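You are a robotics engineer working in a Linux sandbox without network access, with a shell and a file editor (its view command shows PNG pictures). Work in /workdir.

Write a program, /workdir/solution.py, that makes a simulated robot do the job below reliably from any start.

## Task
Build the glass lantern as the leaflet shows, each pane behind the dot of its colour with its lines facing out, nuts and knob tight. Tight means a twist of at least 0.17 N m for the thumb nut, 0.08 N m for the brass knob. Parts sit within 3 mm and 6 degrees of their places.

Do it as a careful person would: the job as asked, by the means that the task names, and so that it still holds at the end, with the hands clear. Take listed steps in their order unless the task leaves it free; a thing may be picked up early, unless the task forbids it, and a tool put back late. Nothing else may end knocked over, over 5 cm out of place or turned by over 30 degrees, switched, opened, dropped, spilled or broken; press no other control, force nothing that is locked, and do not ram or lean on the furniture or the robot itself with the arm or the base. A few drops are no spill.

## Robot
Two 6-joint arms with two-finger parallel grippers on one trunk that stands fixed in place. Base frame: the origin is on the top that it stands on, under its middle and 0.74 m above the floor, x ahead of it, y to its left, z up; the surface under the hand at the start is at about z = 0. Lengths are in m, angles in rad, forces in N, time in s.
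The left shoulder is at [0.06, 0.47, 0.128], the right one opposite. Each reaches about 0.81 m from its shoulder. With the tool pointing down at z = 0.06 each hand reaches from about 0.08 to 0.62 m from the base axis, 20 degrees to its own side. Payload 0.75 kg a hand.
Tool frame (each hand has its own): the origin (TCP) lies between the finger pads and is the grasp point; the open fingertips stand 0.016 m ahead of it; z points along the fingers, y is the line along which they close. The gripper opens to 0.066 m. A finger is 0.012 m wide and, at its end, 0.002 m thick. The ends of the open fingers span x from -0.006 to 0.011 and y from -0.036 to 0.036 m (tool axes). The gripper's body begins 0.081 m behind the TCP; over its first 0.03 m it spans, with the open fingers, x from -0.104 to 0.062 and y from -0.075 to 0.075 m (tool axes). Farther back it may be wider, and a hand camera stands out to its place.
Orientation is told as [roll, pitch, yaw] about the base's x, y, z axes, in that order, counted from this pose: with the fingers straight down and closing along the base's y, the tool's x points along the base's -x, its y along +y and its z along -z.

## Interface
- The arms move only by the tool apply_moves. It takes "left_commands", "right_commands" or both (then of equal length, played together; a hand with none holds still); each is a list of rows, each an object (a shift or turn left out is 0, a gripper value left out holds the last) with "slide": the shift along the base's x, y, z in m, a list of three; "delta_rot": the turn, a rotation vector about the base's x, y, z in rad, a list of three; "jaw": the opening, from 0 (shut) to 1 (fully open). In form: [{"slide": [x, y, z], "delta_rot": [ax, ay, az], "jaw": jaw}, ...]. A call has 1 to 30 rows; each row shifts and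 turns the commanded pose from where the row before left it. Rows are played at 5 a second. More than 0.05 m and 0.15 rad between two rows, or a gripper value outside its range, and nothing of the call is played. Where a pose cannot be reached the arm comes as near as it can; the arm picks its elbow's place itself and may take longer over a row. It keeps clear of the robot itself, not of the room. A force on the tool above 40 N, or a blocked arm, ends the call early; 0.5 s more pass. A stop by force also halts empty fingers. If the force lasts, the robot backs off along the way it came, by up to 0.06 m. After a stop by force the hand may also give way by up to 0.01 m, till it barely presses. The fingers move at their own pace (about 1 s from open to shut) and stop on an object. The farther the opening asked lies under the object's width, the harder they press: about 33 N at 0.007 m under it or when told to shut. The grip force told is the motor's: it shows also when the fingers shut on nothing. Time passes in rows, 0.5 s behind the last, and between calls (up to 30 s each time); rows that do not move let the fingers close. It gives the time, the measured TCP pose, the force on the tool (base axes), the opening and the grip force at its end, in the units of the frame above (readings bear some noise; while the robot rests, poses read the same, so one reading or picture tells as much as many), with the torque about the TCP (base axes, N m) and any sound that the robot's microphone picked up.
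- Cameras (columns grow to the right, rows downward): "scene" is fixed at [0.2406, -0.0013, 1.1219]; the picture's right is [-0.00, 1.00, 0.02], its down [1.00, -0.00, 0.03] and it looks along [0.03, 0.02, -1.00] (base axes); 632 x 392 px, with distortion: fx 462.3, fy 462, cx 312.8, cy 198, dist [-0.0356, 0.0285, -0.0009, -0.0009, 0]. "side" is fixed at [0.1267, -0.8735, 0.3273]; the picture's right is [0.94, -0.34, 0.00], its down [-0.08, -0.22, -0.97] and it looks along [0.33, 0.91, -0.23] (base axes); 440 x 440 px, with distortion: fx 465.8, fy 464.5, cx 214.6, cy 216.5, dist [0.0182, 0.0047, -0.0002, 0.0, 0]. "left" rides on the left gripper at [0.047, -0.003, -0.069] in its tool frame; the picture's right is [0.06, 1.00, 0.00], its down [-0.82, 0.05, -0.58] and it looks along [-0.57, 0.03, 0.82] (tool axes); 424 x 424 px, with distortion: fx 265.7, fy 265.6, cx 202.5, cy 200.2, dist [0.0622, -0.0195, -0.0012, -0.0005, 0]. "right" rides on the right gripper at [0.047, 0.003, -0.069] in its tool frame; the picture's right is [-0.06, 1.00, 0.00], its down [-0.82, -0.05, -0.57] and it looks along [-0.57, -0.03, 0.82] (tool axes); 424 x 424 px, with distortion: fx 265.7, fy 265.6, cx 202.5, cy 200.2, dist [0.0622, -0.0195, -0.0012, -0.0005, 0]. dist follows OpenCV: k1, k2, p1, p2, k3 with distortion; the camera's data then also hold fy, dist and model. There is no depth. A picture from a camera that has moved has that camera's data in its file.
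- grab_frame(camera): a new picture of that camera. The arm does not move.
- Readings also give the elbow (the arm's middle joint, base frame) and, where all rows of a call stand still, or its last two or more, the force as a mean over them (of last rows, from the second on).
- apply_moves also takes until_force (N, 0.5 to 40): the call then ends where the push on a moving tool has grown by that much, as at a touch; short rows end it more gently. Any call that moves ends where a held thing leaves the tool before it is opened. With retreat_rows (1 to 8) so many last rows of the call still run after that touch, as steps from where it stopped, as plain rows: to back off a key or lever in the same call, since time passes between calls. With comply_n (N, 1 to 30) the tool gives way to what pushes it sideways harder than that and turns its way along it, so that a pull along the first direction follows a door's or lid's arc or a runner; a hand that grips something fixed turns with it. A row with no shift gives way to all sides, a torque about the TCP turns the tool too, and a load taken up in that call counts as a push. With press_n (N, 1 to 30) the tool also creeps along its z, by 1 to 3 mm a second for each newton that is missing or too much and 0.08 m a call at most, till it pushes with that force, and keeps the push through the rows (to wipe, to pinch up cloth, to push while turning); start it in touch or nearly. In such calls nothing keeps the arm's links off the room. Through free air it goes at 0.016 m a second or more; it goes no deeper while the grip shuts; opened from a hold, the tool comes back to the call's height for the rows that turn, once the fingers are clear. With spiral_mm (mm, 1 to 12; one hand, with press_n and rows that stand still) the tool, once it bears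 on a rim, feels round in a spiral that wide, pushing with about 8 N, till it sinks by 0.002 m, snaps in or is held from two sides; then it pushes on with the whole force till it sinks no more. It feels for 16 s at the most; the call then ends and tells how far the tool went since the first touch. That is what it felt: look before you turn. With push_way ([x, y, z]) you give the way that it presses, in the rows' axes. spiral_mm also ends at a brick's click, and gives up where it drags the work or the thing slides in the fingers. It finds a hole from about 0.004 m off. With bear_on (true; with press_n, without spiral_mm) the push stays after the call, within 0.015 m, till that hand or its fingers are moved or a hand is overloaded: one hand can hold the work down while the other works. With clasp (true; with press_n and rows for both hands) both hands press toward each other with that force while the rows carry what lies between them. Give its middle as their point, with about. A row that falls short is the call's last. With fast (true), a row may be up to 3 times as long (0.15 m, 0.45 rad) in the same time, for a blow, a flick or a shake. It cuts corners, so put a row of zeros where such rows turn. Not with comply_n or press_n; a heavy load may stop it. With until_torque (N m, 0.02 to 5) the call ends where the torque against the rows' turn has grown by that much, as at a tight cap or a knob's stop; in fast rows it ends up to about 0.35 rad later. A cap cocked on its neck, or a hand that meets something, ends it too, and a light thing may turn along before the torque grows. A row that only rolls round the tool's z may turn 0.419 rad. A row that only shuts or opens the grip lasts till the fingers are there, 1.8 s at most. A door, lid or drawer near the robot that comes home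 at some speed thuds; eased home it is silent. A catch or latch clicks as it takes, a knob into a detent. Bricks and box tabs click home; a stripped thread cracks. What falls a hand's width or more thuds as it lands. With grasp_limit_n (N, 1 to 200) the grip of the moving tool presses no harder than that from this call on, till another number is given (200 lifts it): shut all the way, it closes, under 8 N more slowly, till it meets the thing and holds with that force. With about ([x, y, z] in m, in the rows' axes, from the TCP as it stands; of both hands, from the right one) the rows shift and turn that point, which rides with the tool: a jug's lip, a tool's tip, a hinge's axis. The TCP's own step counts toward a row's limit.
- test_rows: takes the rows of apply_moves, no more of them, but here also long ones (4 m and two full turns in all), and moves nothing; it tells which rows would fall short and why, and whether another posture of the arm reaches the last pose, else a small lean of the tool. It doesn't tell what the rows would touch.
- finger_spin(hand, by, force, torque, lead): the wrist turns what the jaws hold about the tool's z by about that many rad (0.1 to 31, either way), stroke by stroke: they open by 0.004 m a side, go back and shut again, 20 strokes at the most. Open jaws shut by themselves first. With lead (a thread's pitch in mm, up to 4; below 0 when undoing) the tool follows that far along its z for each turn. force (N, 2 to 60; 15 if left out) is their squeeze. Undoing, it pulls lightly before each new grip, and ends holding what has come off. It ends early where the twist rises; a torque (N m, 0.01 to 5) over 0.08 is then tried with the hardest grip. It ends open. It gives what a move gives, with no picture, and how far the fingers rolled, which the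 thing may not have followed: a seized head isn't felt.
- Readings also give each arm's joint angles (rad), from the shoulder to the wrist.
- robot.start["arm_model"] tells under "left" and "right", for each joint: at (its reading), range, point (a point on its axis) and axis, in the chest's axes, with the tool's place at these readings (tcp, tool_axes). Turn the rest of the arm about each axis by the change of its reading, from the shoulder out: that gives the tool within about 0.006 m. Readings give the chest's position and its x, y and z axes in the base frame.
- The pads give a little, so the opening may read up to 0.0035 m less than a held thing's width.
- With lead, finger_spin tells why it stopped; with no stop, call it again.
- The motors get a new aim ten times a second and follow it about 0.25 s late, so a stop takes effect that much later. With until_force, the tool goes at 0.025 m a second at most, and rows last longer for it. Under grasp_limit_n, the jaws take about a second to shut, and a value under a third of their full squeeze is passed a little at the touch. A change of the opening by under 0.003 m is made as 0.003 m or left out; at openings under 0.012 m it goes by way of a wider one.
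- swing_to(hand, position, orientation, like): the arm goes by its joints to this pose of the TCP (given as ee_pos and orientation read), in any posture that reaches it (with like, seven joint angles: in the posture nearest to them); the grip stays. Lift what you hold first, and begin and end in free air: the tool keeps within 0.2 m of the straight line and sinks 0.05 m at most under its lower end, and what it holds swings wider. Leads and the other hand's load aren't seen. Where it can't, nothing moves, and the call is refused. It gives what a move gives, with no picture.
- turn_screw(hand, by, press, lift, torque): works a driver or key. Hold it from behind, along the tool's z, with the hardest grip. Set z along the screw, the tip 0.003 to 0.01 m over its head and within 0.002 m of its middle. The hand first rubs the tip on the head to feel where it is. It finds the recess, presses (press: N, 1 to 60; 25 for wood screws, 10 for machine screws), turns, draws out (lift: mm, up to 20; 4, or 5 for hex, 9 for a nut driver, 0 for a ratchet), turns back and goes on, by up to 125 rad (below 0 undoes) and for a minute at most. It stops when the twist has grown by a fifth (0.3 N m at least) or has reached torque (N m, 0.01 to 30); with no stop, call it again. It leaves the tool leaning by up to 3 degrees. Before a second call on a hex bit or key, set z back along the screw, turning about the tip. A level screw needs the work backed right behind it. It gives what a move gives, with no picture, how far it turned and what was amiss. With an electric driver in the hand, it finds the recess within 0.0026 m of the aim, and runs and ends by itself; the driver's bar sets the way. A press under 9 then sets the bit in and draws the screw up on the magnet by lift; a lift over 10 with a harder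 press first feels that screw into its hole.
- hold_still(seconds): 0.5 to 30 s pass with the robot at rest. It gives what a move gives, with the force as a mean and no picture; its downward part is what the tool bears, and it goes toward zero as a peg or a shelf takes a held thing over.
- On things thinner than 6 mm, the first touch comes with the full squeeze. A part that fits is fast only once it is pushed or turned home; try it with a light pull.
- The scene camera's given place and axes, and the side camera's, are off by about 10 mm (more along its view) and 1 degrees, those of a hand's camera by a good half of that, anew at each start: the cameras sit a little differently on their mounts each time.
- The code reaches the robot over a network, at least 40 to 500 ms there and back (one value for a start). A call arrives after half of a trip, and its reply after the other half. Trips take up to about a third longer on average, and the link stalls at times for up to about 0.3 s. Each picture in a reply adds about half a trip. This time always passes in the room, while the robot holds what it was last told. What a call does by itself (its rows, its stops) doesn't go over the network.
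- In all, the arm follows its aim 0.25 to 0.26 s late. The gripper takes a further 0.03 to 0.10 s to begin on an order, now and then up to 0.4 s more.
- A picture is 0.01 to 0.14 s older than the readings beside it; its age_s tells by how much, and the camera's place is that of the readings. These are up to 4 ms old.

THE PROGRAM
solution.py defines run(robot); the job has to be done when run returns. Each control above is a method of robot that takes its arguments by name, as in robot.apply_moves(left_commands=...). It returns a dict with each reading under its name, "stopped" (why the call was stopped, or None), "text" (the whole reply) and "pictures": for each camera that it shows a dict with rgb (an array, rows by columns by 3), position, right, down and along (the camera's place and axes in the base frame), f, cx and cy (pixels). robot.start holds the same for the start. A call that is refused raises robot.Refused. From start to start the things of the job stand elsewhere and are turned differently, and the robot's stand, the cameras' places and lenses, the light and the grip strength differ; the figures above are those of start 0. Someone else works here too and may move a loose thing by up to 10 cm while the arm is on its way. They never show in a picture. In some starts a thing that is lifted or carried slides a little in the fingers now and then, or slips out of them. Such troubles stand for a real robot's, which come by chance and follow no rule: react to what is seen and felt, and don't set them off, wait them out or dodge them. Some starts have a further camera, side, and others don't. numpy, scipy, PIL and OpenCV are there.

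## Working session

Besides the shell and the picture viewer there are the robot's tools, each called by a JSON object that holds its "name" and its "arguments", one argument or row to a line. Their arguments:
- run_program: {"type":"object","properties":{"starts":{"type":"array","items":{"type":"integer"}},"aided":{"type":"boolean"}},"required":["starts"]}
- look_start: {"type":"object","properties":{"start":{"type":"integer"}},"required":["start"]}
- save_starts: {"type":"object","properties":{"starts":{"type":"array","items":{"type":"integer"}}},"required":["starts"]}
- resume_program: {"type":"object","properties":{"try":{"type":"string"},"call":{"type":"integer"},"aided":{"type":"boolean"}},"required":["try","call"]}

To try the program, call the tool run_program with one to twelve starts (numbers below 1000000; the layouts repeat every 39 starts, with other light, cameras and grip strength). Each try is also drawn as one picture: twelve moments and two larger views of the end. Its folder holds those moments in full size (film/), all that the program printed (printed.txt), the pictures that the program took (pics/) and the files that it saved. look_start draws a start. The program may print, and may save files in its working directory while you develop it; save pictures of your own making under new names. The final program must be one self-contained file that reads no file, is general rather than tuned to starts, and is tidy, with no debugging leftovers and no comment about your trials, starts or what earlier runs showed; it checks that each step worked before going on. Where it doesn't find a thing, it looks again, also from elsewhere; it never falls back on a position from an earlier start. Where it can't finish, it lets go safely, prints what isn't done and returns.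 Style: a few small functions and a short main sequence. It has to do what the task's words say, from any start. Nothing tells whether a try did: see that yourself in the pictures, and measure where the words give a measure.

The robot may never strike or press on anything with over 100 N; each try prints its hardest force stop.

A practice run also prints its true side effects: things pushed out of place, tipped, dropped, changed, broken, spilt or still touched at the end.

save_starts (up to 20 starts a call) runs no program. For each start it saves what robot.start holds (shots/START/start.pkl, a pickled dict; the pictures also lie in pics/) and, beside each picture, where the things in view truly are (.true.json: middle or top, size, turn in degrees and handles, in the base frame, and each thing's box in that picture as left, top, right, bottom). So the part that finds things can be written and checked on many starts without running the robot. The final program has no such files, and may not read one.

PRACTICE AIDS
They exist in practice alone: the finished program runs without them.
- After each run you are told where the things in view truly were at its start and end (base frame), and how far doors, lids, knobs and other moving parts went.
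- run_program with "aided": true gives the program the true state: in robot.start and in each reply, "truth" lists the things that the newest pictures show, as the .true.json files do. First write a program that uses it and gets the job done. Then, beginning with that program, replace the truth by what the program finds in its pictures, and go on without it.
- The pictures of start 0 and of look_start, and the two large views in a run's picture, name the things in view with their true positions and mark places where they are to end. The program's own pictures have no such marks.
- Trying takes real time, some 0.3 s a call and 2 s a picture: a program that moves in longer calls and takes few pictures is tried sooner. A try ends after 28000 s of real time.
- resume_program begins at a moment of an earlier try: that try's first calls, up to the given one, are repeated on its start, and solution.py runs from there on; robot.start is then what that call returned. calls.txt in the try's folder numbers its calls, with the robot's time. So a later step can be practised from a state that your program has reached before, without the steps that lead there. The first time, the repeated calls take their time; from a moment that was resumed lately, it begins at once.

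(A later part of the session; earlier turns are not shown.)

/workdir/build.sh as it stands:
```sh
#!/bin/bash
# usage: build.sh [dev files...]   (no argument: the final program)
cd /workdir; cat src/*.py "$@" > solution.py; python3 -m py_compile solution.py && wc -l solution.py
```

```bash
cd /workdir; cat src/g_find.py
```

```text
# ---------------------------------------------------------------- finding things

Look = collections.namedtuple("Look", "count levels top radius tint share")
LOOKS = {
    "base": Look(1, [0], 0.017, BASE_RADIUS, (-0.12, -0.2, -0.8), 0.6),
    "ring": Look(1, [0, 0.016], RING_HEIGHT, RING_RADIUS, (0.15, -0.05, -0.8), 0.4),
    "post": Look(6, [0, 0.014], POST_HEIGHT, 0.012, (0.19, -0.03, -1.15), 0.5),
    "pane": Look(6, [0.012], PANE_HEIGHT, 0.003, None, 0.47),
    "cap": Look(1, [0], 0.0075, 0.034, (0.55, 0.3, -0.6), 0.55),
    "candle": Look(1, [0], 0.0485, 0.02, (-0.13, -0.19, 0.2), 0.5),
    "cup": Look(1, [0], 0.032, 0.0235, (-0.06, -0.09, -0.14), 0.33),
    "nut": Look(3, [0, 0.014], 0.012, 0.0125, (0.05, 0.4, -0.15), 0.55),
    "knob": Look(1, [0], 0.02, 0.0125, (0.09, 0.45, -0.35), 0.55),
}
BRASS = ("nut", "knob")
SLANTS = {"nut": 0.6, "knob": 0.15}
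TOPPLED = {"nut": [np.pi / 2], "knob": [1.17, np.pi / 2]}
PERCHES = {"cup": 0.023, "candle": 0.023, "ring": max(ROD_TOPS), "nut": ROOF, "cap": ROOF, "knob": ROOF}
HUES = {"red": -0.1, "orange": 0.95, "yellow": 1.55, "green": 2.2, "blue": -2.05, "purple": -1.2}
LEAFLET = (0.19, 0.42, 0.21)


def wood_tint(view):
    """The tint of the table top in a view: that of the brighter half of what it shows at table level."""
    cells = CELLS[20:260:4, 20:-20:4].reshape(-1, 3)
    uv = view.project(cells[view.shows(cells)])
    if len(uv) < 20:
        uv = np.argwhere(view.unhidden[::8, ::8] > 0.9)[:, ::-1] * 8
    tints = tint_of(sample(view.image, uv[None])[0])
    return np.median(tints[tints[:, 2] >= np.median(tints[:, 2])], axis=0)


class Survey:
    """Views from above, laid over each other on level planes: what is at a plane's height comes out sharp."""

    def __init__(self, views):
        self.views = views
        for view in views:
            view.wood = wood_tint(view)

    def from_above(self, height):
        """For each view: its picture on the plane, and how well it sees each cell."""
        cells = cv2.resize(CELLS, None, fx=0.2, fy=0.2, interpolation=cv2.INTER_AREA) + height * Z
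        for view in self.views:
            ray = view.pose[:3, 3] - cells
            weight = 0.09 * ray[..., 2] ** 4 / norm(ray, axis=2) ** 6
            maps = cv2.resize(np.dstack([view.project(cells), weight]).astype(np.float32), CELLS.shape[1::-1])
            yield view, sample(view.image, maps), maps[..., 2] * sample(view.unhidden, maps).clip(0, 1)

    def layer(self, height):
        """The mean grain and the mean tint, against the wood's, on a plane."""
        total, weights = 0, 0.02
        for view, image, weight in self.from_above(height):
            total = total + np.dstack([grain_of(image, 0.3), tint_of(image) - view.wood]) * weight[..., None]
            weights = weights + weight
        return np.split(total / weights[..., None], [2], axis=2)

    def covered(self):
        """The cells where the views agree that something other than the bare table is seen."""
        odd, weights = 0, 0.002
        for view, image, weight in self.from_above(0.004):
            red, green, bright = np.moveaxis(cv2.GaussianBlur(tint_of(image) - view.wood, (0, 0), 1), -1, 0)
            odd = odd + weight * ((abs(red - 0.25 * green) > 0.06) | (abs(green - 0.1) > 0.27) | (bright < -0.8))
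            weights = weights + weight
        return odd > 0.6 * weights

    def nearest(self, point, count):
        """The views that show a point best."""
        views = [view for view in self.views if view.shows(point[None])[0] and norm(view.pose[:3, 3] - point) < 0.65]
        return sorted(views, key=lambda view: norm((view.pose[:3, 3] - point) * [1.5, 1.5, 1]))[:count]

    def tints(self, points):
        """The tints of some neighbouring points in each of the nearest views."""
        views = [view for view in self.nearest(points.mean(0), 9) if view.shows(points).all()][:5]
        return np.array([tint_of(sample(view.image, view.project(points)[None])[0]) - view.wood for view in views]
                        or [0 * points])


def votes(grain, outline, yaws=(0,)):
    """For each cell, how much of a level outline lies on edges when its origin is there, and at which yaw."""
    size, best, best_yaw = int(norm(outline[:, :2], axis=1).max() / CELL) + 2, -np.inf, 0
    for yaw in yaws:
        kernels = np.zeros((2, 2 * size + 1, 2 * size + 1), np.float32)
        points, normals = (outline[:, i:i + 3] @ rot(Z * yaw).T for i in (0, 6))
        for (x, y, _), (nx, ny, _) in zip((points / CELL).round().astype(int) + size, normals):
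            kernels[:, x, y] += np.array([ny * ny - nx * nx, 2 * nx * ny]) / len(outline)
        score = sum(cv2.filter2D(grain[..., i].copy(), -1, kernels[i], borderType=cv2.BORDER_CONSTANT) for i in (0, 1))
        best, best_yaw = np.maximum(score, best), np.where(score > best, yaw, best_yaw)
    return best, best_yaw


def disc_mean(image, radius):
    disc = cv2.getStructuringElement(cv2.MORPH_ELLIPSE, (2 * int(radius / CELL) + 1,) * 2).astype(np.float32)
    return cv2.filter2D(image, -1, disc / disc.sum())


def peaks(score, count):
    spots = np.argwhere(score == ndimage.maximum_filter(score, 17))
    return [tuple(spot) for spot in spots[np.argsort(-score[tuple(spots.T)])[:count]]]


def proposals(survey, kind, count, more_levels=()):
    """Likely poses of a kind of part, the likeliest first, each with its score."""
    look, found = LOOKS[kind], []
    for level in look.levels + list(more_levels):
        grain, tint = survey.layer(level + look.top)
        if kind == "pane":
            top = np.vstack([segment(side * Y - 0.028 * X, side * Y + 0.028 * X, Y, 28) for side in (0.003, -0.003)])
            score, yaw = votes(grain, top, np.arange(0, np.pi, np.pi / 30))
            score += 0.4 * norm(disc_mean(tint, 0.002)[..., :2], axis=2).clip(0, 0.7)
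        else:
            score, yaw = votes(grain, circle(look.radius, 0, 120))
            score -= norm((disc_mean(tint, 0.8 * look.radius) - look.tint) * [1, 0.7, 0.4], axis=2)
        found += [(score[spot], upright(CELLS[spot] + level * Z, yaw[spot])) for spot in peaks(score, count)]
    return sorted(found, key=lambda pair: -pair[0])[:count]


def has_hole(survey, T, top):
    """Whether the middle of a brass part's top is much darker than the rest of it."""
    spots = np.vstack([circle(r, top, 8)[:, :3] for r in (0.0007, 0.002, 0.0035, 0.007)])
    brightness = survey.tints(carry(T, spots))[..., 2]
    return np.median(np.median(brightness[:, 24:], axis=1) - brightness[:, :24].min(1)) > 0.55


def is_clear(survey, T, top):
    """Whether the wood's own colour shows through a part."""
    red, _, bright = np.median(survey.tints(carry(T, circle(0.014, top, 12)[:, :3])), axis=(0, 1))
    return -0.2 < red < 0.06 and bright > -0.6


def groove_marks(view, T, turns):
    """How clearly the walls of a groove show in a post's top, in each of these directions from its x axis."""
    corners = np.array([(0.0107, 0.0035, 0), (0.006, 0.0035, 0), (0.006, -0.0035, 0), (0.0107, -0.0035, 0)]) + POST_HEIGHT * Z
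    walls = np.vstack([np.linspace(a, b, 6)[1:-1] + side * np.cross(b - a, Z) / norm(b - a)
                       for a, b in zip(corners, corners[1:]) for side in (0.0013, -0.0013)])
    uv = view.project(np.array([carry(T @ upright(0 * Z, turn), walls) for turn in turns]))
    sides = tint_of(sample(view.image, uv)).reshape(len(turns), 3, 2, 4, 3).mean(3)
    return np.sqrt(norm(sides[:, :, 0] - sides[:, :, 1], axis=2)).mean(1)


def groove_turn(sights):
    """The turn that puts a post's grooves where the views show them, given each view with the post's pose in it."""
    turns = np.arange(-36, 36) * np.pi / 36
    return turns[np.argmax(sum(groove_marks(view, T, turns + side) for view, T in sights for side in (SIXTH, -SIXTH)))]


def at_rest(part, T, rise, turn):
    """The freedom of a part that rests at a pose, with so much in height and in yaw, and the frame that it is told in."""
    if not part.lying:
        return [0.003, 0.003, rise, FIXED, FIXED, turn if part.handling.turns else FIXED], pose(T[:3, 3])
    middle = upright(carry(T, part.handling.height * Z), bearing(T[:3, 2]))
    return [0.003, 0.003, rise, FIXED, 0.05 if part.kind == "knob" else FIXED, turn], middle


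def best_fit(views, part, starts):
    """Fits a resting part to the views from each start. Gives the best pose, and each view's own pose and share."""
    T = max((fit(views, part, T, *at_rest(part, T, 0.002, 0.2), (4, 3, 2)) for T in starts), key=lambda x: x[1])[0]
    return T, *zip(*[fit([view], part, T, [0.0015] * 3 + [FIXED] * 3, spans=(3, 2, 2))[:2] for view in views])


def examine(survey, kind, T):
    """Fits a standing part to the nearest views; gives its pose and the share of its outline that they show."""
    views = survey.nearest(carry(T, LOOKS[kind].top * Z), 4)
    yaws = {"post": np.arange(12) * np.pi / 6, "ring": np.arange(20) * SIXTH / 20}.get(kind, [0])
    T, poses, shares = best_fit(views, Part(kind, T), [T @ upright(0 * Z, yaw) for yaw in yaws])
    if kind == "post":
        T = T @ upright(0 * Z, groove_turn(list(zip(views, poses))))
    return T, np.mean(shares) * is_genuine(survey, kind, T, np.mean(shares))


def examine_lying(survey, kind, T):
    """The same for a part that has fallen on its side."""
    look = LOOKS[kind]
    views = survey.nearest(carry(T, look.top * Z), 4)
    toppled = [pose(0.012 * Z, rot(Y * slant)) @ pose(-0.6 * look.top * Z) for slant in TOPPLED[kind]]
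    levels = [ROOF] if T[2, 3] > EAVES else look.levels
    starts = [upright([*T[:2, 3], level], yaw) @ rest
              for level, yaw, rest in itertools.product(levels, np.arange(16) * np.pi / 8, toppled)]
    starts = [scan(views, SHAPES[kind], start, [0.009, 0.009, 0], count=1)[0] for start in starts]
    T, _, shares = best_fit(views, Part(kind, toppled[0]), starts)
    return T, np.mean(shares)


def is_genuine(survey, kind, T, share):
    """Tells a part whose outline fits by this share from the things that look like it."""
    top = LOOKS[kind].top
    if kind not in BRASS:
        return kind != "cup" or is_clear(survey, T, top)
    if share < LOOKS[kind].share or has_hole(survey, T, top) != (kind == "nut"):
        return False
    return share > 0.8 or all(examine_lying(survey, other, T)[1] < share for other in BRASS)


def find_parts(bench, survey, kind, examine, strictness):
    """Looks for the missing parts of a kind wherever nothing else is known to be; once it is their turn, also on the lantern."""
    look, found, parts = LOOKS[kind], [], bench.loose(kind)
    wanted, perch = look.count - len(bench.seated(kind)), [PERCHES[kind]] if kind == bench.due and kind in PERCHES else []
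    for score, T in proposals(survey, kind, 4 * look.count + 8, perch) if len(parts) < wanted else ():
        middle = carry(T, look.top / 2 * Z)
        vacant = all(solid.distance(middle) > 0.004 for solid in bench.obstacles())
        if score > -0.05 and vacant and (apart(T, bench.base.pose) < BASE_RADIUS) == (T[2, 3] in perch):
            T, share = examine(survey, kind, T) if survey.nearest(carry(T, look.top * Z), 1) else (T, 0)
            doubt = 0.25 * sum(apart(T, spot) < 0.015 for spot in bench.letdowns)
            found += [(share + score / 2 - doubt, T)] if share > strictness * look.share else []
    for _, T in sorted(found, key=lambda pair: -pair[0]):
        if len(parts) < wanted and all(apart(T, part.pose) > 0.02 for part in parts):
            parts.append(Part(kind, T))
            bench.parts.append(parts[-1])


def name_colours(tints, names):
    """Gives each of the tints another of the names, by its hue."""
    misfit = [[abs(wrap(bearing(tint) - HUES[name])) ** 2 for name in names] for tint in tints]
    return [names[index] for index in linear_sum_assignment(misfit)[1]]


def pane_colours(survey, panes, names):
    tops = segment([-0.02, 0, PANE_HEIGHT], [0.02, 0, PANE_HEIGHT], Y, 9)[:, :3]
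    return name_colours([np.median(survey.tints(carry(pane.pose, tops)), axis=(0, 1)) for pane in panes], names)


def lines_on(view, T):
    """How clearly thin upright lines show near the top of the face that looks along a pane's y axis."""
    face = np.arange(-0.023, 0.0231, 0.0005)[:, None, None] * X + 0.003 * Y + np.arange(0.076, 0.092, 0.002)[:, None] * Z
    profile = np.log(sample(view.image, view.project(carry(T, face))).clip(0) + 20).mean((1, 2))
    return np.sort(np.abs(profile - ndimage.median_filter(profile, 17, mode="nearest")))[-8:].mean()


def read_dots(survey, base):
    spot = circle(0.003, BASE_TOP, 6)[:, :3]
    tints = [np.median(survey.tints(carry(base.pose, spot + 0.08 * heading(k * SIXTH))), axis=(0, 1)) for k in range(6)]
    return name_colours(tints, COLOURS)


def rod_lengths(survey, base):
    """For each rod, how clearly it goes on above the height of the short ones."""
    scores = np.zeros(6)
    for view, k in itertools.product(survey.views, range(6)):
        stretch = Shape(lambda eye: flanks([(0.003, 0.134), (0.003, 0.141)], eye, 4, at=RODS[k]))
        _, uv, normal, _ = outline_in(view, stretch, base.pose)
        for (u, v), (nx, ny) in zip(uv.round().astype(int), normal):
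            scores[k] += view.grain[v, u] @ [nx * nx - ny * ny, 2 * nx * ny]
    return scores


def landmarks(bench, *without):
    """The parts by whose edges the lantern is told, and the solids of all the others."""
    marks = [part for part in bench.built if part.kind in ("base", "post", "ring", "cap") and part not in without]
    return marks, solids_of(part for part in bench.parts if part not in marks + list(without))


def find_lantern(bench, survey):
    """Finds anew where the base stands with all that is built on it."""
    yaw, trials = bearing(bench.base.pose[:3, 0]), []
    spots = [bench.base.pose] + [T for _, T in proposals(survey, "base", 4)]
    for turn, spot in itertools.product(np.array([0, 1, -1, 2, -2, 3]) * SIXTH / 7, spots):
        bench.shift_lantern(upright(spot[:3, 3], yaw + turn) @ inv(bench.base.pose))
        views, (marks, others) = survey.nearest(carry(spot, 0.05 * Z), 5), landmarks(bench)
        if views:
            body = Body(bench.built, bench.base.pose, [0.01, 0.01, 0.001, FIXED, FIXED, 0.1])
            hits, _ = adjust(views, marks, [body], (8, 5, 3, 3), others)
            trials.append((share_of(np.concatenate(hits)), bench.base.pose))
            if trials[-1][0] > 0.6:
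                break
    bench.shift_lantern(max(trials, key=lambda trial: trial[0])[1] @ inv(bench.base.pose))


def find_wall(survey):
    """The wall behind the table: the last long straight edge across it."""
    edge = np.vstack([segment(0.25 * side * Y, 0.52 * side * Y, X, 100) for side in (1, -1)])
    score, yaw = (values[:, len(CELLS[0]) // 2] for values in votes(survey.layer(0)[0], edge, np.arange(-4, 5) * 0.007))
    row = np.argmax(score * (CELLS[:, 0, 0] > 0.62))
    return box((0, 0.1), (-1, 1), (0, 0.7)).at(upright(CELLS[row, 0, 0] * X, yaw[row]))


def find_leaflet(survey):
    """The leaflet's stand, a tent whose foot is a rectangle of white card."""
    depth, width, height = LEAFLET
    grain, tint = survey.layer(0)
    foot = np.vstack([segment(-width / 2 * Y, width / 2 * Y, X, 200)] + [
        segment(side * Y, side * Y + depth * X, Y, 80) for side in (width / 2, -width / 2)])
    score, yaw = votes(grain, foot, np.arange(-0.3, 0.301, 0.015))
    card = cv2.boxFilter((tint[..., 1] < -0.15) * (tint[..., 2] > -0.6) * 1.0, -1, (int(width / CELL), 40), anchor=(-1, 0))
    spot = peaks(score + 0.5 * card, 1)[0]
    tent = Solid([(x, y, z) for x, z in ((0, 0), (depth, 0), (0.65 * depth, height)) for y in (-width / 2, width / 2)])
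    return tent.at(upright(CELLS[spot], yaw[spot]))


def find_clutter(bench, survey):
    """For each cell, the distance to whatever else covers the table: holders, and things that are no part of the job."""
    mask = survey.covered()
    for solid in bench.fixtures + solids_of(part for part in bench.parts if part.pose[2, 3] < 0.006 + 0.0125 * part.lying):
        mask[mask] = solid.distance(CELLS[mask] + solid.points[:, 2].min() * Z + 0.001 * Z) > 0.01
    return CELL * ndimage.distance_transform_edt(~ndimage.binary_opening(mask, np.ones((7, 7))))


def survey_poses(arm, round_):
    """Where a hand goes to look over its half of the table; each round looks from somewhat other places."""
    inward = -np.sign(arm.shoulder[1])
    fan = np.array([76, 50, 24, -2]) - 9 * (round_ % 2)
    stations = [(0.42, 0.29, 0, a) for a in fan] + [(0.2, 0.29, 0, a) for a in fan[::-1]] + [(0.47, 0.29, 2.5, a) for a in fan]
    stations += [(0.23, 0.22, 2.7, a) for a in fan[::-1]]
    swing = -0.35 * (round_ % 3)
    return [arm.within_reach(pose(arm.shoulder * [1, 1, 0] + radius * heading(inward * np.radians(angle)) + height * Z,
                                  tool_axes(inward * (np.radians(angle) + turn + swing))))
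            for radius, height, turn, angle in stations]


def take_stock(bench):
    """Looks over the whole table, and finds anew every part that is not yet in its place."""
    views = []
    for arm in bench.arms:
        for T in survey_poses(arm, bench.surveys):
            if arm.reaches(T) and gap(hand(T, OPEN), bench.fixtures) > 0.02:
                travel(bench, arm, T, opening=OPEN)
                views.append(snap(arm))
    bench.surveys += 1
    read_table(bench, Survey(views))


def read_table(bench, survey):
    bench.walls = [find_wall(survey), find_leaflet(survey)]
    bench.parts = bench.built
    find_lantern(bench, survey)
    for kind in LOOKS:
        find_parts(bench, survey, kind, examine, 0.8)
    for kind in BRASS:
        find_parts(bench, survey, kind, examine_lying, 1.1)
    if bench.loose("pane"):
        left = [colour for colour in COLOURS if colour not in [pane.colour for pane in bench.seated("pane")]]
        for pane, colour in zip(bench.loose("pane"), pane_colours(survey, bench.loose("pane"), left)):
            pane.colour = colour
    bench.clutter = find_clutter(bench, survey)
```

```bash
cd /workdir; cat src/i_base.py src/d_shapes.py; cat dryall.sh; cat tmp/p.sh
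```

```text
# ---------------------------------------------------------------- the base: finding it, and bringing it within reach

STUDIES = [(0, 0, 0.3, 0.3), (0, 0, 0.6, 0.36), (1.4, 0, 0.3, 0.28), (-1.4, 0, 0.3, 0.28), (0, 0, 0, 0.25),
           (2.6, 0, 0.6, 0.28), (0.7, 1.2, 0.45, 0.27), (-0.7, -1.2, 0.45, 0.27)]
BASE_REACH = {"left": 0.535, "right": 0.465}
PULL_HEIGHT = 0.068
LANTERN_FREEDOM = [0.002, 0.002, 0.002, FIXED, FIXED, 0.01]


def spot_base(view, guess):
    """The base's pose as one view tells it, the share of its outline that was found and the information matrix."""
    base, freedom = Part("base", guess), [0.02] * 3 + [0.1] * 3
    best = fit([view], base, guess, freedom)
    if best[1] < 0.85:
        for (_, T), turn in itertools.product(proposals(Survey([view]), "base", 3), np.arange(-3, 3) * SIXTH / 6):
            start = upright(T[:3, 3], bearing(guess[:3, 0]) + turn)
            best = max(best, fit([view], base, start, freedom, spans=(14, 8, 5, 3, 2, 2)), key=lambda x: x[1])
    T, share, information = best
    return T, share * (len(outline_in(view, base.shape, T)[0]) > 110), information


def study_pose(arm, base, azimuth, towards, lean, distance):
    target = carry(base.pose, BASE_TOP * Z)
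    radial = arm.radial(target)
    T = viewpoint(arm, target, radial + azimuth, tipping(radial + towards, lean), distance)
    return arm.within_reach(lifted(T, max(0, 0.175 - T[2, 3])))


def find_base(bench):
    """Looks for the base from one place after another."""
    for arm in bench.arms:
        stations = [study_pose(arm, bench.base, *STUDIES[0])] * (bench.base in bench.parts)
        for T in stations + [survey_poses(arm, bench.surveys)[index] for index in (0, 7, 1, 8, 9, 6, 2)]:
            travel(bench, arm, T, opening=OPEN)
            T, share, _ = spot_base(snap(arm), bench.base.pose)
            if share > LOOKS["base"].share:
                bench.parts += [bench.base] * (bench.base not in bench.parts)
                return bench.shift_lantern(upright(T[:3, 3] * [1, 1, 0], bearing(T[:3, 0])) @ inv(bench.base.pose))
    raise Trouble("the base is nowhere to be seen")


def study_base(bench):
    """Calibrates both arms on the base, and reads which rods are long and which dot is where."""
    base, views = bench.base, []
    bench.places.append(base.pose)
    for arm, study in itertools.product(bench.arms, STUDIES):
        T = study_pose(arm, base, *study)
        if arm.reaches(T) and gap(hand(T, OPEN), bench.fixtures) > 0.015:
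            travel(bench, arm, T, opening=OPEN)
            view = snap(arm)
            T, share, information = spot_base(view, base.pose)
            if share > LOOKS["base"].share:
                if apart(T, base.pose) > (0.025 if len(arm.sightings) > 2 else 0.07):
                    raise Trouble("the base has moved")
                record_sighting(arm, view, T, information, len(bench.places) - 1)
                calibrate(bench.arms, bench.places)
                base.pose = bench.places[-1]
                views.append((arm, view))
    if min(sum(owner is arm for owner, _ in views) for arm in bench.arms) < 4:
        raise Trouble("the base was not seen well enough")
    for arm, view in views:
        view.pose = arm.forward(arm.joints(view.told @ inv(arm.bracket)) + arm.offsets) @ arm.mount
        view.blinds = fingers(inv(arm.mount), OPEN)
    survey = Survey([view for _, view in views])
    if rod_lengths(survey, base) @ np.sign(np.array(ROD_TOPS) - np.mean(ROD_TOPS)) < 0:
        base.pose = base.pose @ upright(0 * Z, SIXTH)
    bench.dots = read_dots(survey, base)


def overreach(bench, spots):
    """How much too far from the shoulders, or too near the camera's pole, the base would stand at these spots."""
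    return sum((arm.span(spots) - BASE_REACH[arm.side]).clip(0) for arm in bench.arms) + (0.195 - norm(spots, axis=-1)).clip(0)


def lane_for(bench):
    """Points along the best way for the base, to a place where both arms reach all over it."""
    start = bench.base.pose[:3, 3] * [1, 1, 0]
    movable = [part for part in bench.parts if part.pose[2, 3] < 0.006]
    ends = CELLS[95:155:2, 285:335].reshape(-1, 1, 1, 3)
    share = np.linspace(0, 1, 21)[:, None]
    bends = np.linspace(-0.04, 0.04, 5)[:, None, None] * Y * np.minimum(1, norm(ends - start, axis=-1, keepdims=True) / 0.15)
    lanes = start + share * (ends - start) + bends * np.sin(np.pi * share)
    room = bench.room(lanes, *movable) - BASE_RADIUS
    squeeze = 0.3 * (0.015 - room).clip(0) + 3 * (0.004 - room).clip(0)
    length = norm(np.diff(lanes, axis=2), axis=-1).sum(-1)
    cost = overreach(bench, ends[:, 0]) + (squeeze - squeeze[..., :1]).max(-1) + 0.05 * length
    return lanes[np.unravel_index(np.argmin(cost), cost.shape)]


def clear_lane(bench, lane):
    """Moves the loose parts that stand in the base's way aside."""
    def from_lane(spots):
        return norm(spots[..., None, :2] - lane[:, :2], axis=-1).min(-1) - BASE_RADIUS

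    for part in bench.parts:
        near = from_lane(part.pose[:3, 3])
        behind = near > apart(part.pose, bench.base.pose) - BASE_RADIUS - 0.002
        if not part.seated and part.pose[2, 3] < 0.006 and near < part.radius + 0.02 and not behind:
            owner = bench.nearer_arm(part.pose)
            shift_part(bench, plan_shift(bench, part, lambda spots: 20 * (part.radius + 0.06 - from_lane(spots)).clip(0)
                                         + 5 * (owner.span(spots) - 0.53).clip(0)))


def pull_base(bench, shift):
    """Slides the base over the table by the rod that leads the way, gripped low so that nothing tips."""
    base, options = bench.base, []
    for arm, rod, side, skew in itertools.product(bench.arms, RODS, (1, -1), (0, -0.25, 0.25)):
        astray = abs(wrap(bearing(base.pose[:3, :3] @ rod) - bearing(shift)))
        T = pose(carry(base.pose, rod + PULL_HEIGHT * Z), tool_axes(bearing(shift) + side * np.pi / 2 + skew))
        if astray < SIXTH:
            cost = sum(strain(arm, G, 0.1) for G in (T, pose(shift) @ T)) + crowding(bench, arm, base, pose(shift) @ T, 0.026)
            options.append((cost + 2 * astray + abs(skew) + crowding(bench, arm, None, T, 0.026), arm, inv(base.pose) @ T))
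    cost, arm, hold = min(options, key=lambda option: option[0])
    if cost == np.inf:
        raise Trouble("no hand can get at the base's rods")
    travel(bench, arm, arm.within_reach(lifted(base.pose @ hold, 0.11), carry(base.pose @ hold, 0.075 * -Z)), opening=0.026)
    for height in (0.075, 0.035, 0):
        base.pose, share = refit(bench, [snap(arm)], base, LANTERN_FREEDOM, None, [0.008] * 3, [base.pose])
        if share < 0.5:
            raise Trouble("the base is no longer where it was seen")
        arm.go(arm.within_reach(lifted(base.pose @ hold, height)), stride=0.012)
    arm.jaws(0, 33)
    start, lag = arm.tcp, np.zeros(3)
    for share in (0.4, 1):
        arm.go(pose(share * shift + lag) @ start, stride=0.008, learn=0)
        lag = 0.8 * (share * shift + (start - arm.tcp)[:3, 3]) * [1, 1, 0]
    arm.relax()
    bench.shift_lantern(pose((arm.tcp - start)[:3, 3] * [1, 1, 0]))
    arm.jaws(0.03)
    rise(arm, 0.11)


def place_base(bench):
    """Step one: the base stands where both arms reach it, and both are calibrated on it there."""
    find_base(bench)
    study_base(bench)
    take_stock(bench)
    for pulls in range(7):
        lane = lane_for(bench)
        if norm(lane[-1] - lane[0]) < 0.012 or overreach(bench, lane[0]) < overreach(bench, lane[-1]) + 0.005:
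            break
        clear_lane(bench, lane)
        ahead = lane[norm(lane - lane[0], axis=1) < 0.08][-1]
        pull_base(bench, ahead - lane[0])
        find_base(bench)
    if pulls:
        study_base(bench)
        take_stock(bench)
    bench.base.shape = Shape(rods_outline, *SHAPES["base"].solids)


# ---------------------------------------------------------------- the parts

COLOURS = ["red", "orange", "yellow", "green", "blue", "purple"]
BASE_RADIUS, BASE_TOP, RAIL_TOP = 0.0954, 0.02, 0.0246
POST_HEIGHT, PANE_HEIGHT, RING_HEIGHT = 0.106, 0.1, 0.008
EAVES = BASE_TOP + POST_HEIGHT
ROOF = EAVES + RING_HEIGHT
RING_RADIUS, RING_BORE, ROD_CIRCLE = 0.088, 0.03, 0.072
PANE_CIRCLE = ROD_CIRCLE * np.cos(SIXTH / 2)
RODS = [ROD_CIRCLE * heading((k + 0.5) * SIXTH) for k in range(6)]
ROD_TOPS = [0.131, 0.143] * 3


class Shape:
    def __init__(self, outline, *solids, clear=False):
        self.outline, self.solids, self.clear = outline, solids, clear


def rim(radius, near, far, eye, count, change=0):
    """A circle that lies at one height on the eye's side, and at another beyond."""
    line = circle(radius, far, count, change)
    line[line[:, 6:9] @ eye > radius, 2] = near
    return line


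def base_outline(eye):
    lines = [rim(BASE_RADIUS, 0.0017, BASE_TOP - 0.0033, eye, 90, 1)]
    for k in range(6):
        out, along = heading(k * SIXTH), heading(k * SIXTH + np.pi / 2)
        lines.append(circle(0.0096, BASE_TOP + 0.0003, 14, -1, 0.08 * out))
        for side in (1, -1):
            middle = (PANE_CIRCLE + side * 0.002) * out + RAIL_TOP * Z
            lines.append(segment(middle - 0.026 * along, middle + 0.026 * along, side * out, 8, -1))
    return np.vstack(lines)


def rods_outline(eye):
    lines = [base_outline(eye)]
    for rod, top in zip(RODS, ROD_TOPS):
        lines += [flanks([(0.003, 0.03), (0.003, 0.122)], eye, 8, at=rod), circle(0.0021, top, 6, at=rod),
                  flanks([(0.003, 0.126), (0.003, top - 0.001)], eye, int((top - 0.124) / 0.002), at=rod)]
    return np.vstack(lines)


def post_outline(eye):
    """The grooves open a sixth of a turn to either side of the post's x axis."""
    skin = np.vstack([circle(0.012, POST_HEIGHT, 40), circle(0.012, 0, 24),
                      flanks([(0.012, 0), (0.012, POST_HEIGHT)], eye, 20)])
    lines, top = [circle(0.0034, POST_HEIGHT, 14, 1)], POST_HEIGHT * Z
    for angle in (SIXTH, -SIXTH):
        out, along = heading(angle), heading(angle + np.pi / 2)
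        skin = skin[skin[:, 6:9] @ out < 0.95]
        lines.append(segment(0.006 * out - 0.003 * along + top, 0.006 * out + 0.003 * along + top, out, 6))
        for wall in (0.0035 * along, -0.0035 * along):
            lines.append(segment(0.0067 * out + wall + top, 0.011 * out + wall + top, -wall / norm(wall), 6))
            lines.append(segment(0.0115 * out + wall, 0.0115 * out + wall + top, -wall / norm(wall), 6))
    return np.vstack(lines + [skin])


def pane_outline(eye):
    """The lined face looks along the pane's y axis."""
    lines, top = [], PANE_HEIGHT * Z
    for side in (1, -1):
        face, end = side * 0.003 * Y, side * 0.029 * X
        for level in (0 * Z, top):
            lines.append(segment(level + face - 0.028 * X, level + face + 0.028 * X, side * Y, 16))
            lines.append(segment(level + end - 0.002 * Y, level + end + 0.002 * Y, side * X, 4))
        lines += [segment(end + edge, end + edge + top, side * X, 12) for edge in (face, -face)]
    return np.vstack(lines)


def ring_outline(eye):
    lines = [rim(RING_RADIUS, 0.0006, RING_HEIGHT - 0.0006, eye, 160), rim(RING_BORE, RING_HEIGHT, 0, eye, 60)]
    return np.vstack(lines + [circle(0.0036, RING_HEIGHT, 16, 1, rod) for rod in RODS])


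def cup_outline(eye):
    foot = circle(0.0242, 0, 36)
    return np.vstack([foot[foot[:, 6:9] @ eye > 0.025], circle(0.025, 0.032, 36), circle(0.0219, 0.032, 36),
                      circle(0.022, 0.0055, 36), flanks([(0.0242, 0), (0.025, 0.032)], eye, 8)])


def turned_shape(profiles, circles):
    """A shape from convex (radius, height) profiles and its sharp rims as (radius, height)."""
    rims = [circle(r, z, 12 + int(r * 900)) for r, z in circles]
    return Shape(lambda eye: np.vstack(rims + [flanks(profile, eye, 8) for profile in profiles]),
                 *[lathe(profile, sides=16) for profile in profiles])


SHAPES = {
    "base": Shape(base_outline, lathe([(BASE_RADIUS, 0), (BASE_RADIUS, BASE_TOP - 0.0033)], sides=24),
                  *[lathe([(0.003, BASE_TOP), (0.003, top)], rod, 6) for rod, top in zip(RODS, ROD_TOPS)]),
    "cup": Shape(cup_outline, lathe([(0.0242, 0), (0.025, 0.032)], sides=16), clear=True),
    "candle": turned_shape([[(0.02, 0), (0.02, 0.0485)]], [(0.02, 0), (0.02, 0.0485)]),
    "post": Shape(post_outline, lathe([(0.012, 0), (0.012, POST_HEIGHT)])),
    "pane": Shape(pane_outline, box((-0.029, 0.029), (-0.003, 0.003), (0, PANE_HEIGHT))),
    "ring": Shape(ring_outline, lathe([(RING_RADIUS, 0), (RING_RADIUS, RING_HEIGHT)], sides=36), clear=True),
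    "nut": turned_shape([[(0.0125, 0), (0.0125, 0.012)]], [(0.0125, 0), (0.0125, 0.012), (0.003, 0.012)]),
    "cap": turned_shape([[(0.034, 0.006), (0.034, 0.0075)], [(0.0213, 0), (0.0213, 0.0267)],
                         [(0.026, 0.0267), (0.003, 0.0376)], [(0.003, 0.0376), (0.003, 0.0445)]],
                        [(0.034, 0.0075), (0.026, 0.0267)]),
    "knob": turned_shape([[(0.0076, 0), (0.0076, 0.008)], [(0.0076, 0.0083), (0.0125, 0.0115), (0.0125, 0.023), (0.001, 0.0295)]],
                         [(0.0076, 0), (0.0076, 0.008), (0.0125, 0.0115), (0.0125, 0.023)]),
}


class Part:
    def __init__(self, kind, T, colour=None):
        self.kind, self.pose, self.colour = kind, T, colour
        self.shape, self.handling = SHAPES[kind], HANDLING.get(kind)
        self.seated, self.lying = kind == "base", T[2, 2] < 0.7
        self.seat, self.refuges, self.watched_from = None, (), []

    @property
    def stays_lying(self):
        return self.handling is AS_IT_LIES.get(self.kind)

    @property
    def radius(self):
        return norm(self.shape.solids[0].points[:, :2], axis=1).max()

    @property
    def solids(self):
        return [solid.at(self.pose) for solid in self.shape.solids]


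def solids_of(parts):
    return [solid for part in parts for solid in part.solids]
export OMP_NUM_THREADS=1 OPENBLAS_NUM_THREADS=1; (./py tmp/dry.py $(seq ${1:-}00 2 ${1:-}38) > tmp/o1.txt 2>&1 &  ./py tmp/dry.py $(seq ${1:-}01 2 ${1:-}38) > tmp/o2.txt 2>&1; wait); cat tmp/o1.txt tmp/o2.txt | sed 's/0 SHIFTED \([a-z]*\) \[[^]]*\] \[[^]]*\]/\1/g; s/missing {} | //; s/ | / /g; s/ rows.*//' > tmp/o3.txt;  grep -v "Tr\|UNR" tmp/o3.txt | tr '\n' ';'; echo; grep "Tr\|UNR" tmp/o3.txt | cut -c1-400 | head -8
p () { awk -v a=$2 -v b=$3 '{n=$1; gsub(/[\[\]]/,"",n); if (n+0>=a && n+0<=b || $1=="Trouble:" && last>=a && last<=b) print; if (n+0>0) last=n+0}' runs/${R:-027}_start$1/printed.txt | sed 's/(the readings.*//; s/; the commanded.*//; s/ \+/ /g; s/ -0\.0\b/ 0/g; s/ 0\.0\b/ 0/g; s/ fit / /; s/ | base.*//' | cut -c1-${W:-130}; }
o () { grep -E "^[0-9]+ (RESULT|RECOVER|END)|Trouble|STOP|LEAVE|Not done" runs/${R:-027}_start$1/printed.txt | sed 's/; the commanded.*//; s/ \+/ /g; s/ deg, share//; s/RESULT //' | cut -c1-110 | tr '\n' ';'; echo; }
```

```bash
cd /workdir; ./build.sh dev/hooks.py dev/dev.py dev/t3.py
```

```text
2386 solution.py
```

{"name": "run_program", "arguments": {
  "starts": [7,24,200,201],
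  "aided": true
}}

```text
start 7: the program ran to its end; ended at 2812 s after 1344 calls; force stops 4, the hardest at 49 N; side effects: none; picture: runs/038_start7/film.png
truly, at the start (base frame, m): slate lantern base middle [0.198, -0.024, 0.072], turned -84.0 degrees; grooved post middle [0.219, 0.276, 0.067], turned 29.0 degrees; grooved post middle [0.25, 0.219, 0.067], turned 29.0 degrees; grooved post middle [0.281, 0.162, 0.067], turned 29.0 degrees; grooved post middle [0.272, 0.305, 0.067], turned 29.0 degrees; grooved post middle [0.303, 0.248, 0.067], turned 29.0 degrees; grooved post middle [0.334, 0.191, 0.067], turned 29.0 degrees; red pane middle [0.211, -0.326, 0.062], turned -166.0 degrees; orange pane middle [0.181, -0.21, 0.062], turned -166.0 degrees; yellow pane middle [0.23, -0.404, 0.062], turned -166.0 degrees; green pane middle [0.191, -0.248, 0.062], turned -166.0 degrees; blue pane middle [0.221, -0.365, 0.062], turned -166.0 degrees; purple pane middle [0.201, -0.287, 0.062], turned -166.0 degrees; glass candle cup middle [0.432, 0.037, 0.016], turned 122.0 degrees; votive candle middle [0.599, -0.449, 0.025], turned -63.0 degrees; top ring middle [0.558, 0.256, 0.02], turned -96.0 degrees
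truly, at the end (base frame, m): slate lantern base middle [0.199, -0.024, 0.072], turned -84.0 degrees; grooved post middle [0.206, -0.096, 0.073], turned -84.0 degrees; grooved post middle [0.133, 0.005, 0.073], turned 156.0 degrees; grooved post middle [0.191, 0.048, 0.073], turned 96.0 degrees; grooved post middle [0.264, -0.054, 0.073], turned -23.0 degrees; grooved post middle [0.14, -0.066, 0.073], turned -144.0 degrees; grooved post middle [0.257, 0.018, 0.073], turned 37.0 degrees; red pane middle [0.211, -0.326, 0.062], turned -166.0 degrees; orange pane middle [0.181, -0.21, 0.062], turned -166.0 degrees; yellow pane middle [0.23, -0.404, 0.062], turned -166.0 degrees; green pane middle [0.191, -0.248, 0.062], turned -166.0 degrees; blue pane middle [0.221, -0.365, 0.062], turned -166.0 degrees; purple pane middle [0.201, -0.287, 0.062], turned -166.0 degrees; glass candle cup middle [0.198, -0.024, 0.036], turned 35.0 degrees; votive candle middle [0.199, -0.024, 0.05], turned -59.0 degrees; top ring middle [0.198, -0.024, 0.13], turned 156.0 degrees
in cap 0.94 n[93] -0.0 -0.0 -0.1 0.0 0.0 -0.0
  1319 grip cap opening 0.0495 off 0.3 -0.1 0.5 
  1322 WATCH left d 0.226 dip 0.29 skew -0.50 along 1.00 lean 0.92 (3.2s)
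  1324 M hover 0.85/181 L 0.86/492 off -1.1 -0.1 32.0 0.0 tilt -0.4 0.5 | part 0.5 0.1 0.2 | base 1.5 -0.3 0.3 0.1 | cam 2.3 1.0 0.7
  1327 M line_up 0.91/179 L 0.85/420 off -1.1 -0.7 8.4 0.0 tilt -0.2 -0.0 | part -0.0 -0.0 0.1 | base 0.1 0.2 0.3 0.1 | cam -0.1 0.3 0.2
  1330 M line_up 0.85/178 L 0.86/417 off -0.1 0.1 8.2 0.0 tilt 0.1 0.0 | part 0.0 0.0 0.0 | base 0.1 -0.3 0.1 0.0 | cam -0.0 -0.4 0.2
  1330 LINED probe [0. 0.] off [-0.1   0.11  3.41] turn 0.0 tilt [0.1 0. ] [1.2 6.4 4.9]
  1333 M lower 0.92/175 L 0.94/357 off -0.1 -0.2 -0.9 0.0 tilt 0.0 0.1 | part -0.2 -0.3 0.3 | base -0.1 0.9 0.2 -0.1 | cam -0.1 0.3 0.1
  1337 M leave 0.94/213 L 0.89/449 off -0.1 -0.5 -0.8 0.0 tilt -0.0 0.0 | part 0.1 -0.6 -1.6 | base -0.0 -0.2 -0.9 -0.1 | cam 0.3 0.4 -0.8
1337 RESULT cap [-0.1 -0.5 -0.8] 0.0 deg, share 0.94
1344 END

start 24: the program ran to its end; ended at 2956 s after 1630 calls; force stops 0; side effects: none; picture: runs/038_start24/film.png
truly, at the start (base frame, m): slate lantern base middle [0.181, 0.02, 0.072], turned 12.0 degrees; grooved post middle [0.261, 0.353, 0.067], turned -19.0 degrees; grooved post middle [0.24, 0.292, 0.067], turned -19.0 degrees; grooved post middle [0.219, 0.23, 0.067], turned -19.0 degrees; grooved post middle [0.318, 0.334, 0.067], turned -19.0 degrees; grooved post middle [0.297, 0.272, 0.067], turned -19.0 degrees; grooved post middle [0.276, 0.211, 0.067], turned -19.0 degrees; red pane middle [0.305, -0.322, 0.062], turned 170.0 degrees; orange pane middle [0.326, -0.203, 0.062], turned 170.0 degrees; yellow pane middle [0.291, -0.4, 0.062], turned 170.0 degrees; green pane middle [0.319, -0.243, 0.062], turned 170.0 degrees; blue pane middle [0.298, -0.361, 0.062], turned 170.0 degrees; purple pane middle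 [0.312, -0.282, 0.062], turned 170.0 degrees; glass candle cup middle [0.444, 0.044, 0.016], turned 136.0 degrees; votive candle middle [0.166, -0.177, 0.025], turned -35.0 degrees; top ring middle [0.596, 0.352, 0.02], turned -107.0 degrees
truly, at the end (base frame, m): slate lantern base middle [0.193, -0.024, 0.072], turned 2.0 degrees; grooved post middle [0.155, 0.038, 0.073], turned 120.0 degrees; grooved post middle [0.231, -0.085, 0.073], turned -60.0 degrees; grooved post middle [0.121, -0.026, 0.073], turned -179.0 degrees; grooved post middle [0.227, 0.04, 0.073], turned 62.0 degrees; grooved post middle [0.265, -0.022, 0.073], turned 1.0 degrees; grooved post middle [0.159, -0.088, 0.073], turned -117.0 degrees; red pane middle [0.305, -0.322, 0.062], turned 170.0 degrees; orange pane middle [0.326, -0.203, 0.062], turned 170.0 degrees; yellow pane middle [0.291, -0.4, 0.062], turned 170.0 degrees; green pane middle [0.319, -0.243, 0.062], turned 170.0 degrees; blue pane middle [0.298, -0.361, 0.062], turned 170.0 degrees; purple pane middle [0.312, -0.282, 0.062], turned 170.0 degrees; glass candle cup middle [0.193, -0.024, 0.036], turned 48.0 degrees; votive candle middle [0.193, -0.025, 0.05], turned -108.0 degrees; top ring middle [0.192, -0.024, 0.13], turned -178.0 degrees
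.95 n[93] 0.0 0.0 -0.1 0.0 0.0 -0.0
  1605 grip cap opening 0.0483 off -0.0 -0.4 2.8 
  1608 WATCH left d 0.225 dip 0.29 skew -0.50 along 1.00 lean 0.92 (3.4s)
  1610 M hover 0.82/176 L 0.82/468 off 1.1 -1.4 28.0 0.0 tilt -0.8 0.4 | part 0.1 -0.0 -0.1 | base 0.1 0.3 -0.1 0.1 | cam 1.2 1.0 0.0
  1613 M line_up 0.84/170 L 0.85/411 off 0.1 -1.4 7.0 0.0 tilt -0.3 0.1 | part -0.0 -0.0 0.1 | base 0.6 0.2 0.5 0.2 | cam 0.7 0.2 0.4
  1616 M line_up 0.83/172 L 0.85/411 off -0.6 0.5 8.8 0.0 tilt 0.0 -0.1 | part 0.0 -0.0 -0.0 | base -0.1 0.0 -0.1 -0.0 | cam -0.2 -0.0 -0.1
  1616 LINED probe [0. 0.] off [-0.61  0.47  3.97] turn 0.0 tilt [ 0.  -0.1] [ 0.  -5.   0.9]
  1619 M lower 0.91/172 L 0.83/352 off -0.6 0.7 -0.7 0.0 tilt -0.0 0.2 | part -0.1 -0.1 0.1 | base -0.3 -0.3 0.1 -0.1 | cam -0.1 -0.6 0.1
  1623 M leave 0.94/212 L 0.82/469 off -0.5 0.6 -0.6 0.0 tilt -0.0 0.0 | part 0.2 -0.1 -1.2 | base 0.1 -0.0 -0.6 -0.2 | cam 0.1 0.1 -0.5
1623 RESULT cap [-0.5  0.6 -0.6] 0.0 deg, share 0.94
1630 END

start 200: the program ran to its end; ended at 2847 s after 1377 calls; force stops 0; side effects: none; picture: runs/038_start200/film.png
truly, at the start (base frame, m): slate lantern base middle [0.2, 0.03, 0.072], turned -97.0 degrees; grooved post middle [0.25, 0.338, 0.067], turned 10.0 degrees; grooved post middle [0.261, 0.274, 0.067], turned 10.0 degrees; grooved post middle [0.272, 0.21, 0.067], turned 10.0 degrees; grooved post middle [0.309, 0.348, 0.067], turned 10.0 degrees; grooved post middle [0.32, 0.284, 0.067], turned 10.0 degrees; grooved post middle [0.331, 0.22, 0.067], turned 10.0 degrees; red pane middle [0.29, -0.295, 0.062], turned -180.0 degrees; orange pane middle [0.29, -0.175, 0.062], turned -180.0 degrees; yellow pane middle [0.29, -0.375, 0.062], turned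 -180.0 degrees; green pane middle [0.29, -0.215, 0.062], turned -180.0 degrees; blue pane middle [0.29, -0.335, 0.062], turned -180.0 degrees; purple pane middle [0.29, -0.255, 0.062], turned -180.0 degrees; glass candle cup middle [0.357, -0.066, 0.016], turned 75.0 degrees; votive candle middle [0.179, -0.119, 0.025], turned -13.0 degrees; top ring middle [0.577, 0.315, 0.02], turned -81.0 degrees
truly, at the end (base frame, m): slate lantern base middle [0.191, -0.027, 0.072], turned -99.0 degrees; grooved post middle [0.247, -0.072, 0.073], turned -39.0 degrees; grooved post middle [0.125, -0.054, 0.073], turned -155.0 degrees; grooved post middle [0.203, 0.044, 0.073], turned 79.0 degrees; grooved post middle [0.259, -0.002, 0.073], turned 21.0 degrees; grooved post middle [0.18, -0.099, 0.073], turned -98.0 degrees; grooved post middle [0.135, 0.017, 0.073], turned 143.0 degrees; red pane middle [0.29, -0.295, 0.062], turned -180.0 degrees; orange pane middle [0.29, -0.175, 0.062], turned -180.0 degrees; yellow pane middle [0.29, -0.375, 0.062], turned -180.0 degrees; green pane middle [0.29, -0.215, 0.062], turned -180.0 degrees; blue pane middle [0.29, -0.335, 0.062], turned -180.0 degrees; purple pane middle [0.29, -0.255, 0.062], turned -180.0 degrees; glass candle cup middle [0.192, -0.028, 0.036], turned 88.0 degrees; votive candle middle [0.191, -0.028, 0.05], turned 8.0 degrees; top ring middle [0.191, -0.027, 0.13], turned -99.0 degrees
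g 1.00 lean 0.92 (3.1s)
  1354 M hover 0.77/180 L 0.80/609 off 0.4 -1.6 30.9 0.0 tilt -0.8 0.5 | part -0.0 0.1 -0.0 | base -0.2 0.0 0.0 -0.0 | cam 0.4 0.6 -0.6
  1357 M line_up 0.80/179 L 0.78/526 off -0.3 -0.9 6.8 0.0 tilt -0.0 -0.2 | part 0.0 -0.0 0.2 | base 0.2 -0.2 0.6 -0.0 | cam 0.3 -0.1 0.8
  1360 M line_up 0.85/178 L 0.76/525 off 0.2 -1.2 7.4 0.0 tilt -0.1 0.1 | part -0.0 0.0 -0.0 | base -0.0 0.1 -0.0 -0.0 | cam 0.0 0.0 -0.2
  1363 M line_up 0.77/179 L 0.77/529 off -0.5 0.3 9.0 0.0 tilt -0.0 0.0 | part -0.0 -0.0 -0.0 | base -0.1 0.1 -0.1 -0.0 | cam -0.2 0.5 0.1
  1363 LINED probe [0. 0.] off [-0.51  0.26  4.23] turn 0.0 tilt [-0.  0.] [0.1 2.3 5.7]
  1366 M lower 0.93/175 L 0.79/464 off -0.8 0.7 -0.7 0.0 tilt -0.1 0.2 | part -0.0 -0.2 0.0 | base 0.1 0.4 0.2 0.0 | cam 0.3 0.1 0.2
  1370 M leave 0.90/212 L 0.81/535 off -0.5 0.6 -0.7 0.0 tilt -0.0 0.0 | part 0.3 -0.3 -1.6 | base -0.0 -0.3 -0.9 -0.1 | cam -0.0 -0.1 -1.0
1370 RESULT cap [-0.5  0.6 -0.7] 0.0 deg, share 0.90
1377 END

start 201: the program ran to its end; ended at 2751 s after 1276 calls; force stops 0; side effects: none; picture: runs/038_start201/film.png
truly, at the start (base frame, m): slate lantern base middle [0.414, 0.032, 0.072], turned -7.0 degrees; grooved post middle [0.308, 0.339, 0.067], turned -5.0 degrees; grooved post middle [0.302, 0.274, 0.067], turned -5.0 degrees; grooved post middle [0.296, 0.209, 0.067], turned -5.0 degrees; grooved post middle [0.368, 0.333, 0.067], turned -5.0 degrees; grooved post middle [0.361, 0.268, 0.067], turned -5.0 degrees; grooved post middle [0.355, 0.204, 0.067], turned -5.0 degrees; red pane middle [0.221, -0.311, 0.062], turned -162.0 degrees; orange pane middle [0.185, -0.197, 0.062], turned -162.0 degrees; yellow pane middle [0.246, -0.387, 0.062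], turned -162.0 degrees; green pane middle [0.197, -0.235, 0.062], turned -162.0 degrees; blue pane middle [0.234, -0.349, 0.062], turned -162.0 degrees; purple pane middle [0.209, -0.273, 0.062], turned -162.0 degrees; glass candle cup middle [0.238, 0.064, 0.016], turned 9.0 degrees; votive candle middle [0.242, -0.088, 0.025], turned -114.0 degrees; top ring middle [0.531, 0.374, 0.02], turned -83.0 degrees
truly, at the end (base frame, m): slate lantern base middle [0.22, -0.023, 0.072], turned 37.0 degrees; grooved post middle [0.286, -0.051, 0.073], turned -23.0 degrees; grooved post middle [0.163, -0.066, 0.073], turned -141.0 degrees; grooved post middle [0.212, 0.049, 0.073], turned 96.0 degrees; grooved post middle [0.278, 0.02, 0.073], turned 37.0 degrees; grooved post middle [0.228, -0.094, 0.073], turned -82.0 degrees; grooved post middle [0.154, 0.005, 0.073], turned 156.0 degrees; red pane middle [0.221, -0.311, 0.062], turned -162.0 degrees; orange pane middle [0.185, -0.197, 0.062], turned -162.0 degrees; yellow pane middle [0.246, -0.387, 0.062], turned -162.0 degrees; green pane middle [0.197, -0.235, 0.062], turned -162.0 degrees; blue pane middle [0.234, -0.349, 0.062], turned -162.0 degrees; purple pane middle [0.209, -0.273, 0.062], turned -162.0 degrees; glass candle cup middle [0.221, -0.022, 0.036], turned -35.0 degrees; votive candle middle [0.22, -0.022, 0.05], turned -107.0 degrees; top ring middle [0.22, -0.023, 0.13], turned -143.0 degrees
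[100] 0.5 0.1 0.4 0.0 0.0 -0.0
  1250 fit loose/close_in cap 0.96 n[96] 0.1 -0.1 -0.2 -0.0 0.0 -0.0
  1253 fit loose/close_in cap 0.98 n[93] 0.2 -0.1 -0.2 -0.0 -0.0 -0.0
  1254 grip cap opening 0.0498 off 0.4 0.6 0.2 
  1257 WATCH left d 0.250 dip 0.30 skew -0.75 along 1.00 lean 0.76 (3.2s)
  1259 M hover 0.86/181 L 0.81/571 off 0.5 -0.8 28.9 0.0 tilt -0.8 0.3 | part 0.6 -0.1 0.0 | base 0.4 -0.3 0.5 0.1 | cam -0.6 0.5 -1.2
  1262 M line_up 0.86/180 L 0.77/477 off 0.2 -0.4 5.8 0.0 tilt -0.2 0.0 | part -0.0 -0.0 0.2 | base -0.2 -0.1 0.3 -0.1 | cam -0.4 -0.3 0.4
  1262 LINED probe [0. 0.] off [ 0.17 -0.38  1.02] turn 0.0 tilt [-0.2  0. ] [ 4.6 11.6  3. ]
  1265 M lower 0.93/178 L 0.82/410 off -0.4 -0.7 -0.7 0.0 tilt -0.0 0.1 | part -0.0 -0.0 0.1 | base 0.3 0.1 0.2 -0.1 | cam 0.4 -0.0 0.4
  1269 M leave 0.90/213 L 0.81/538 off -0.1 -1.3 -0.7 0.0 tilt -0.0 0.0 | part -0.2 -0.2 -1.7 | base -0.4 0.4 -1.0 -0.0 | cam -0.5 -0.0 -1.3
1269 RESULT cap [-0.1 -1.3 -0.7] 0.0 deg, share 0.90
1276 END
```

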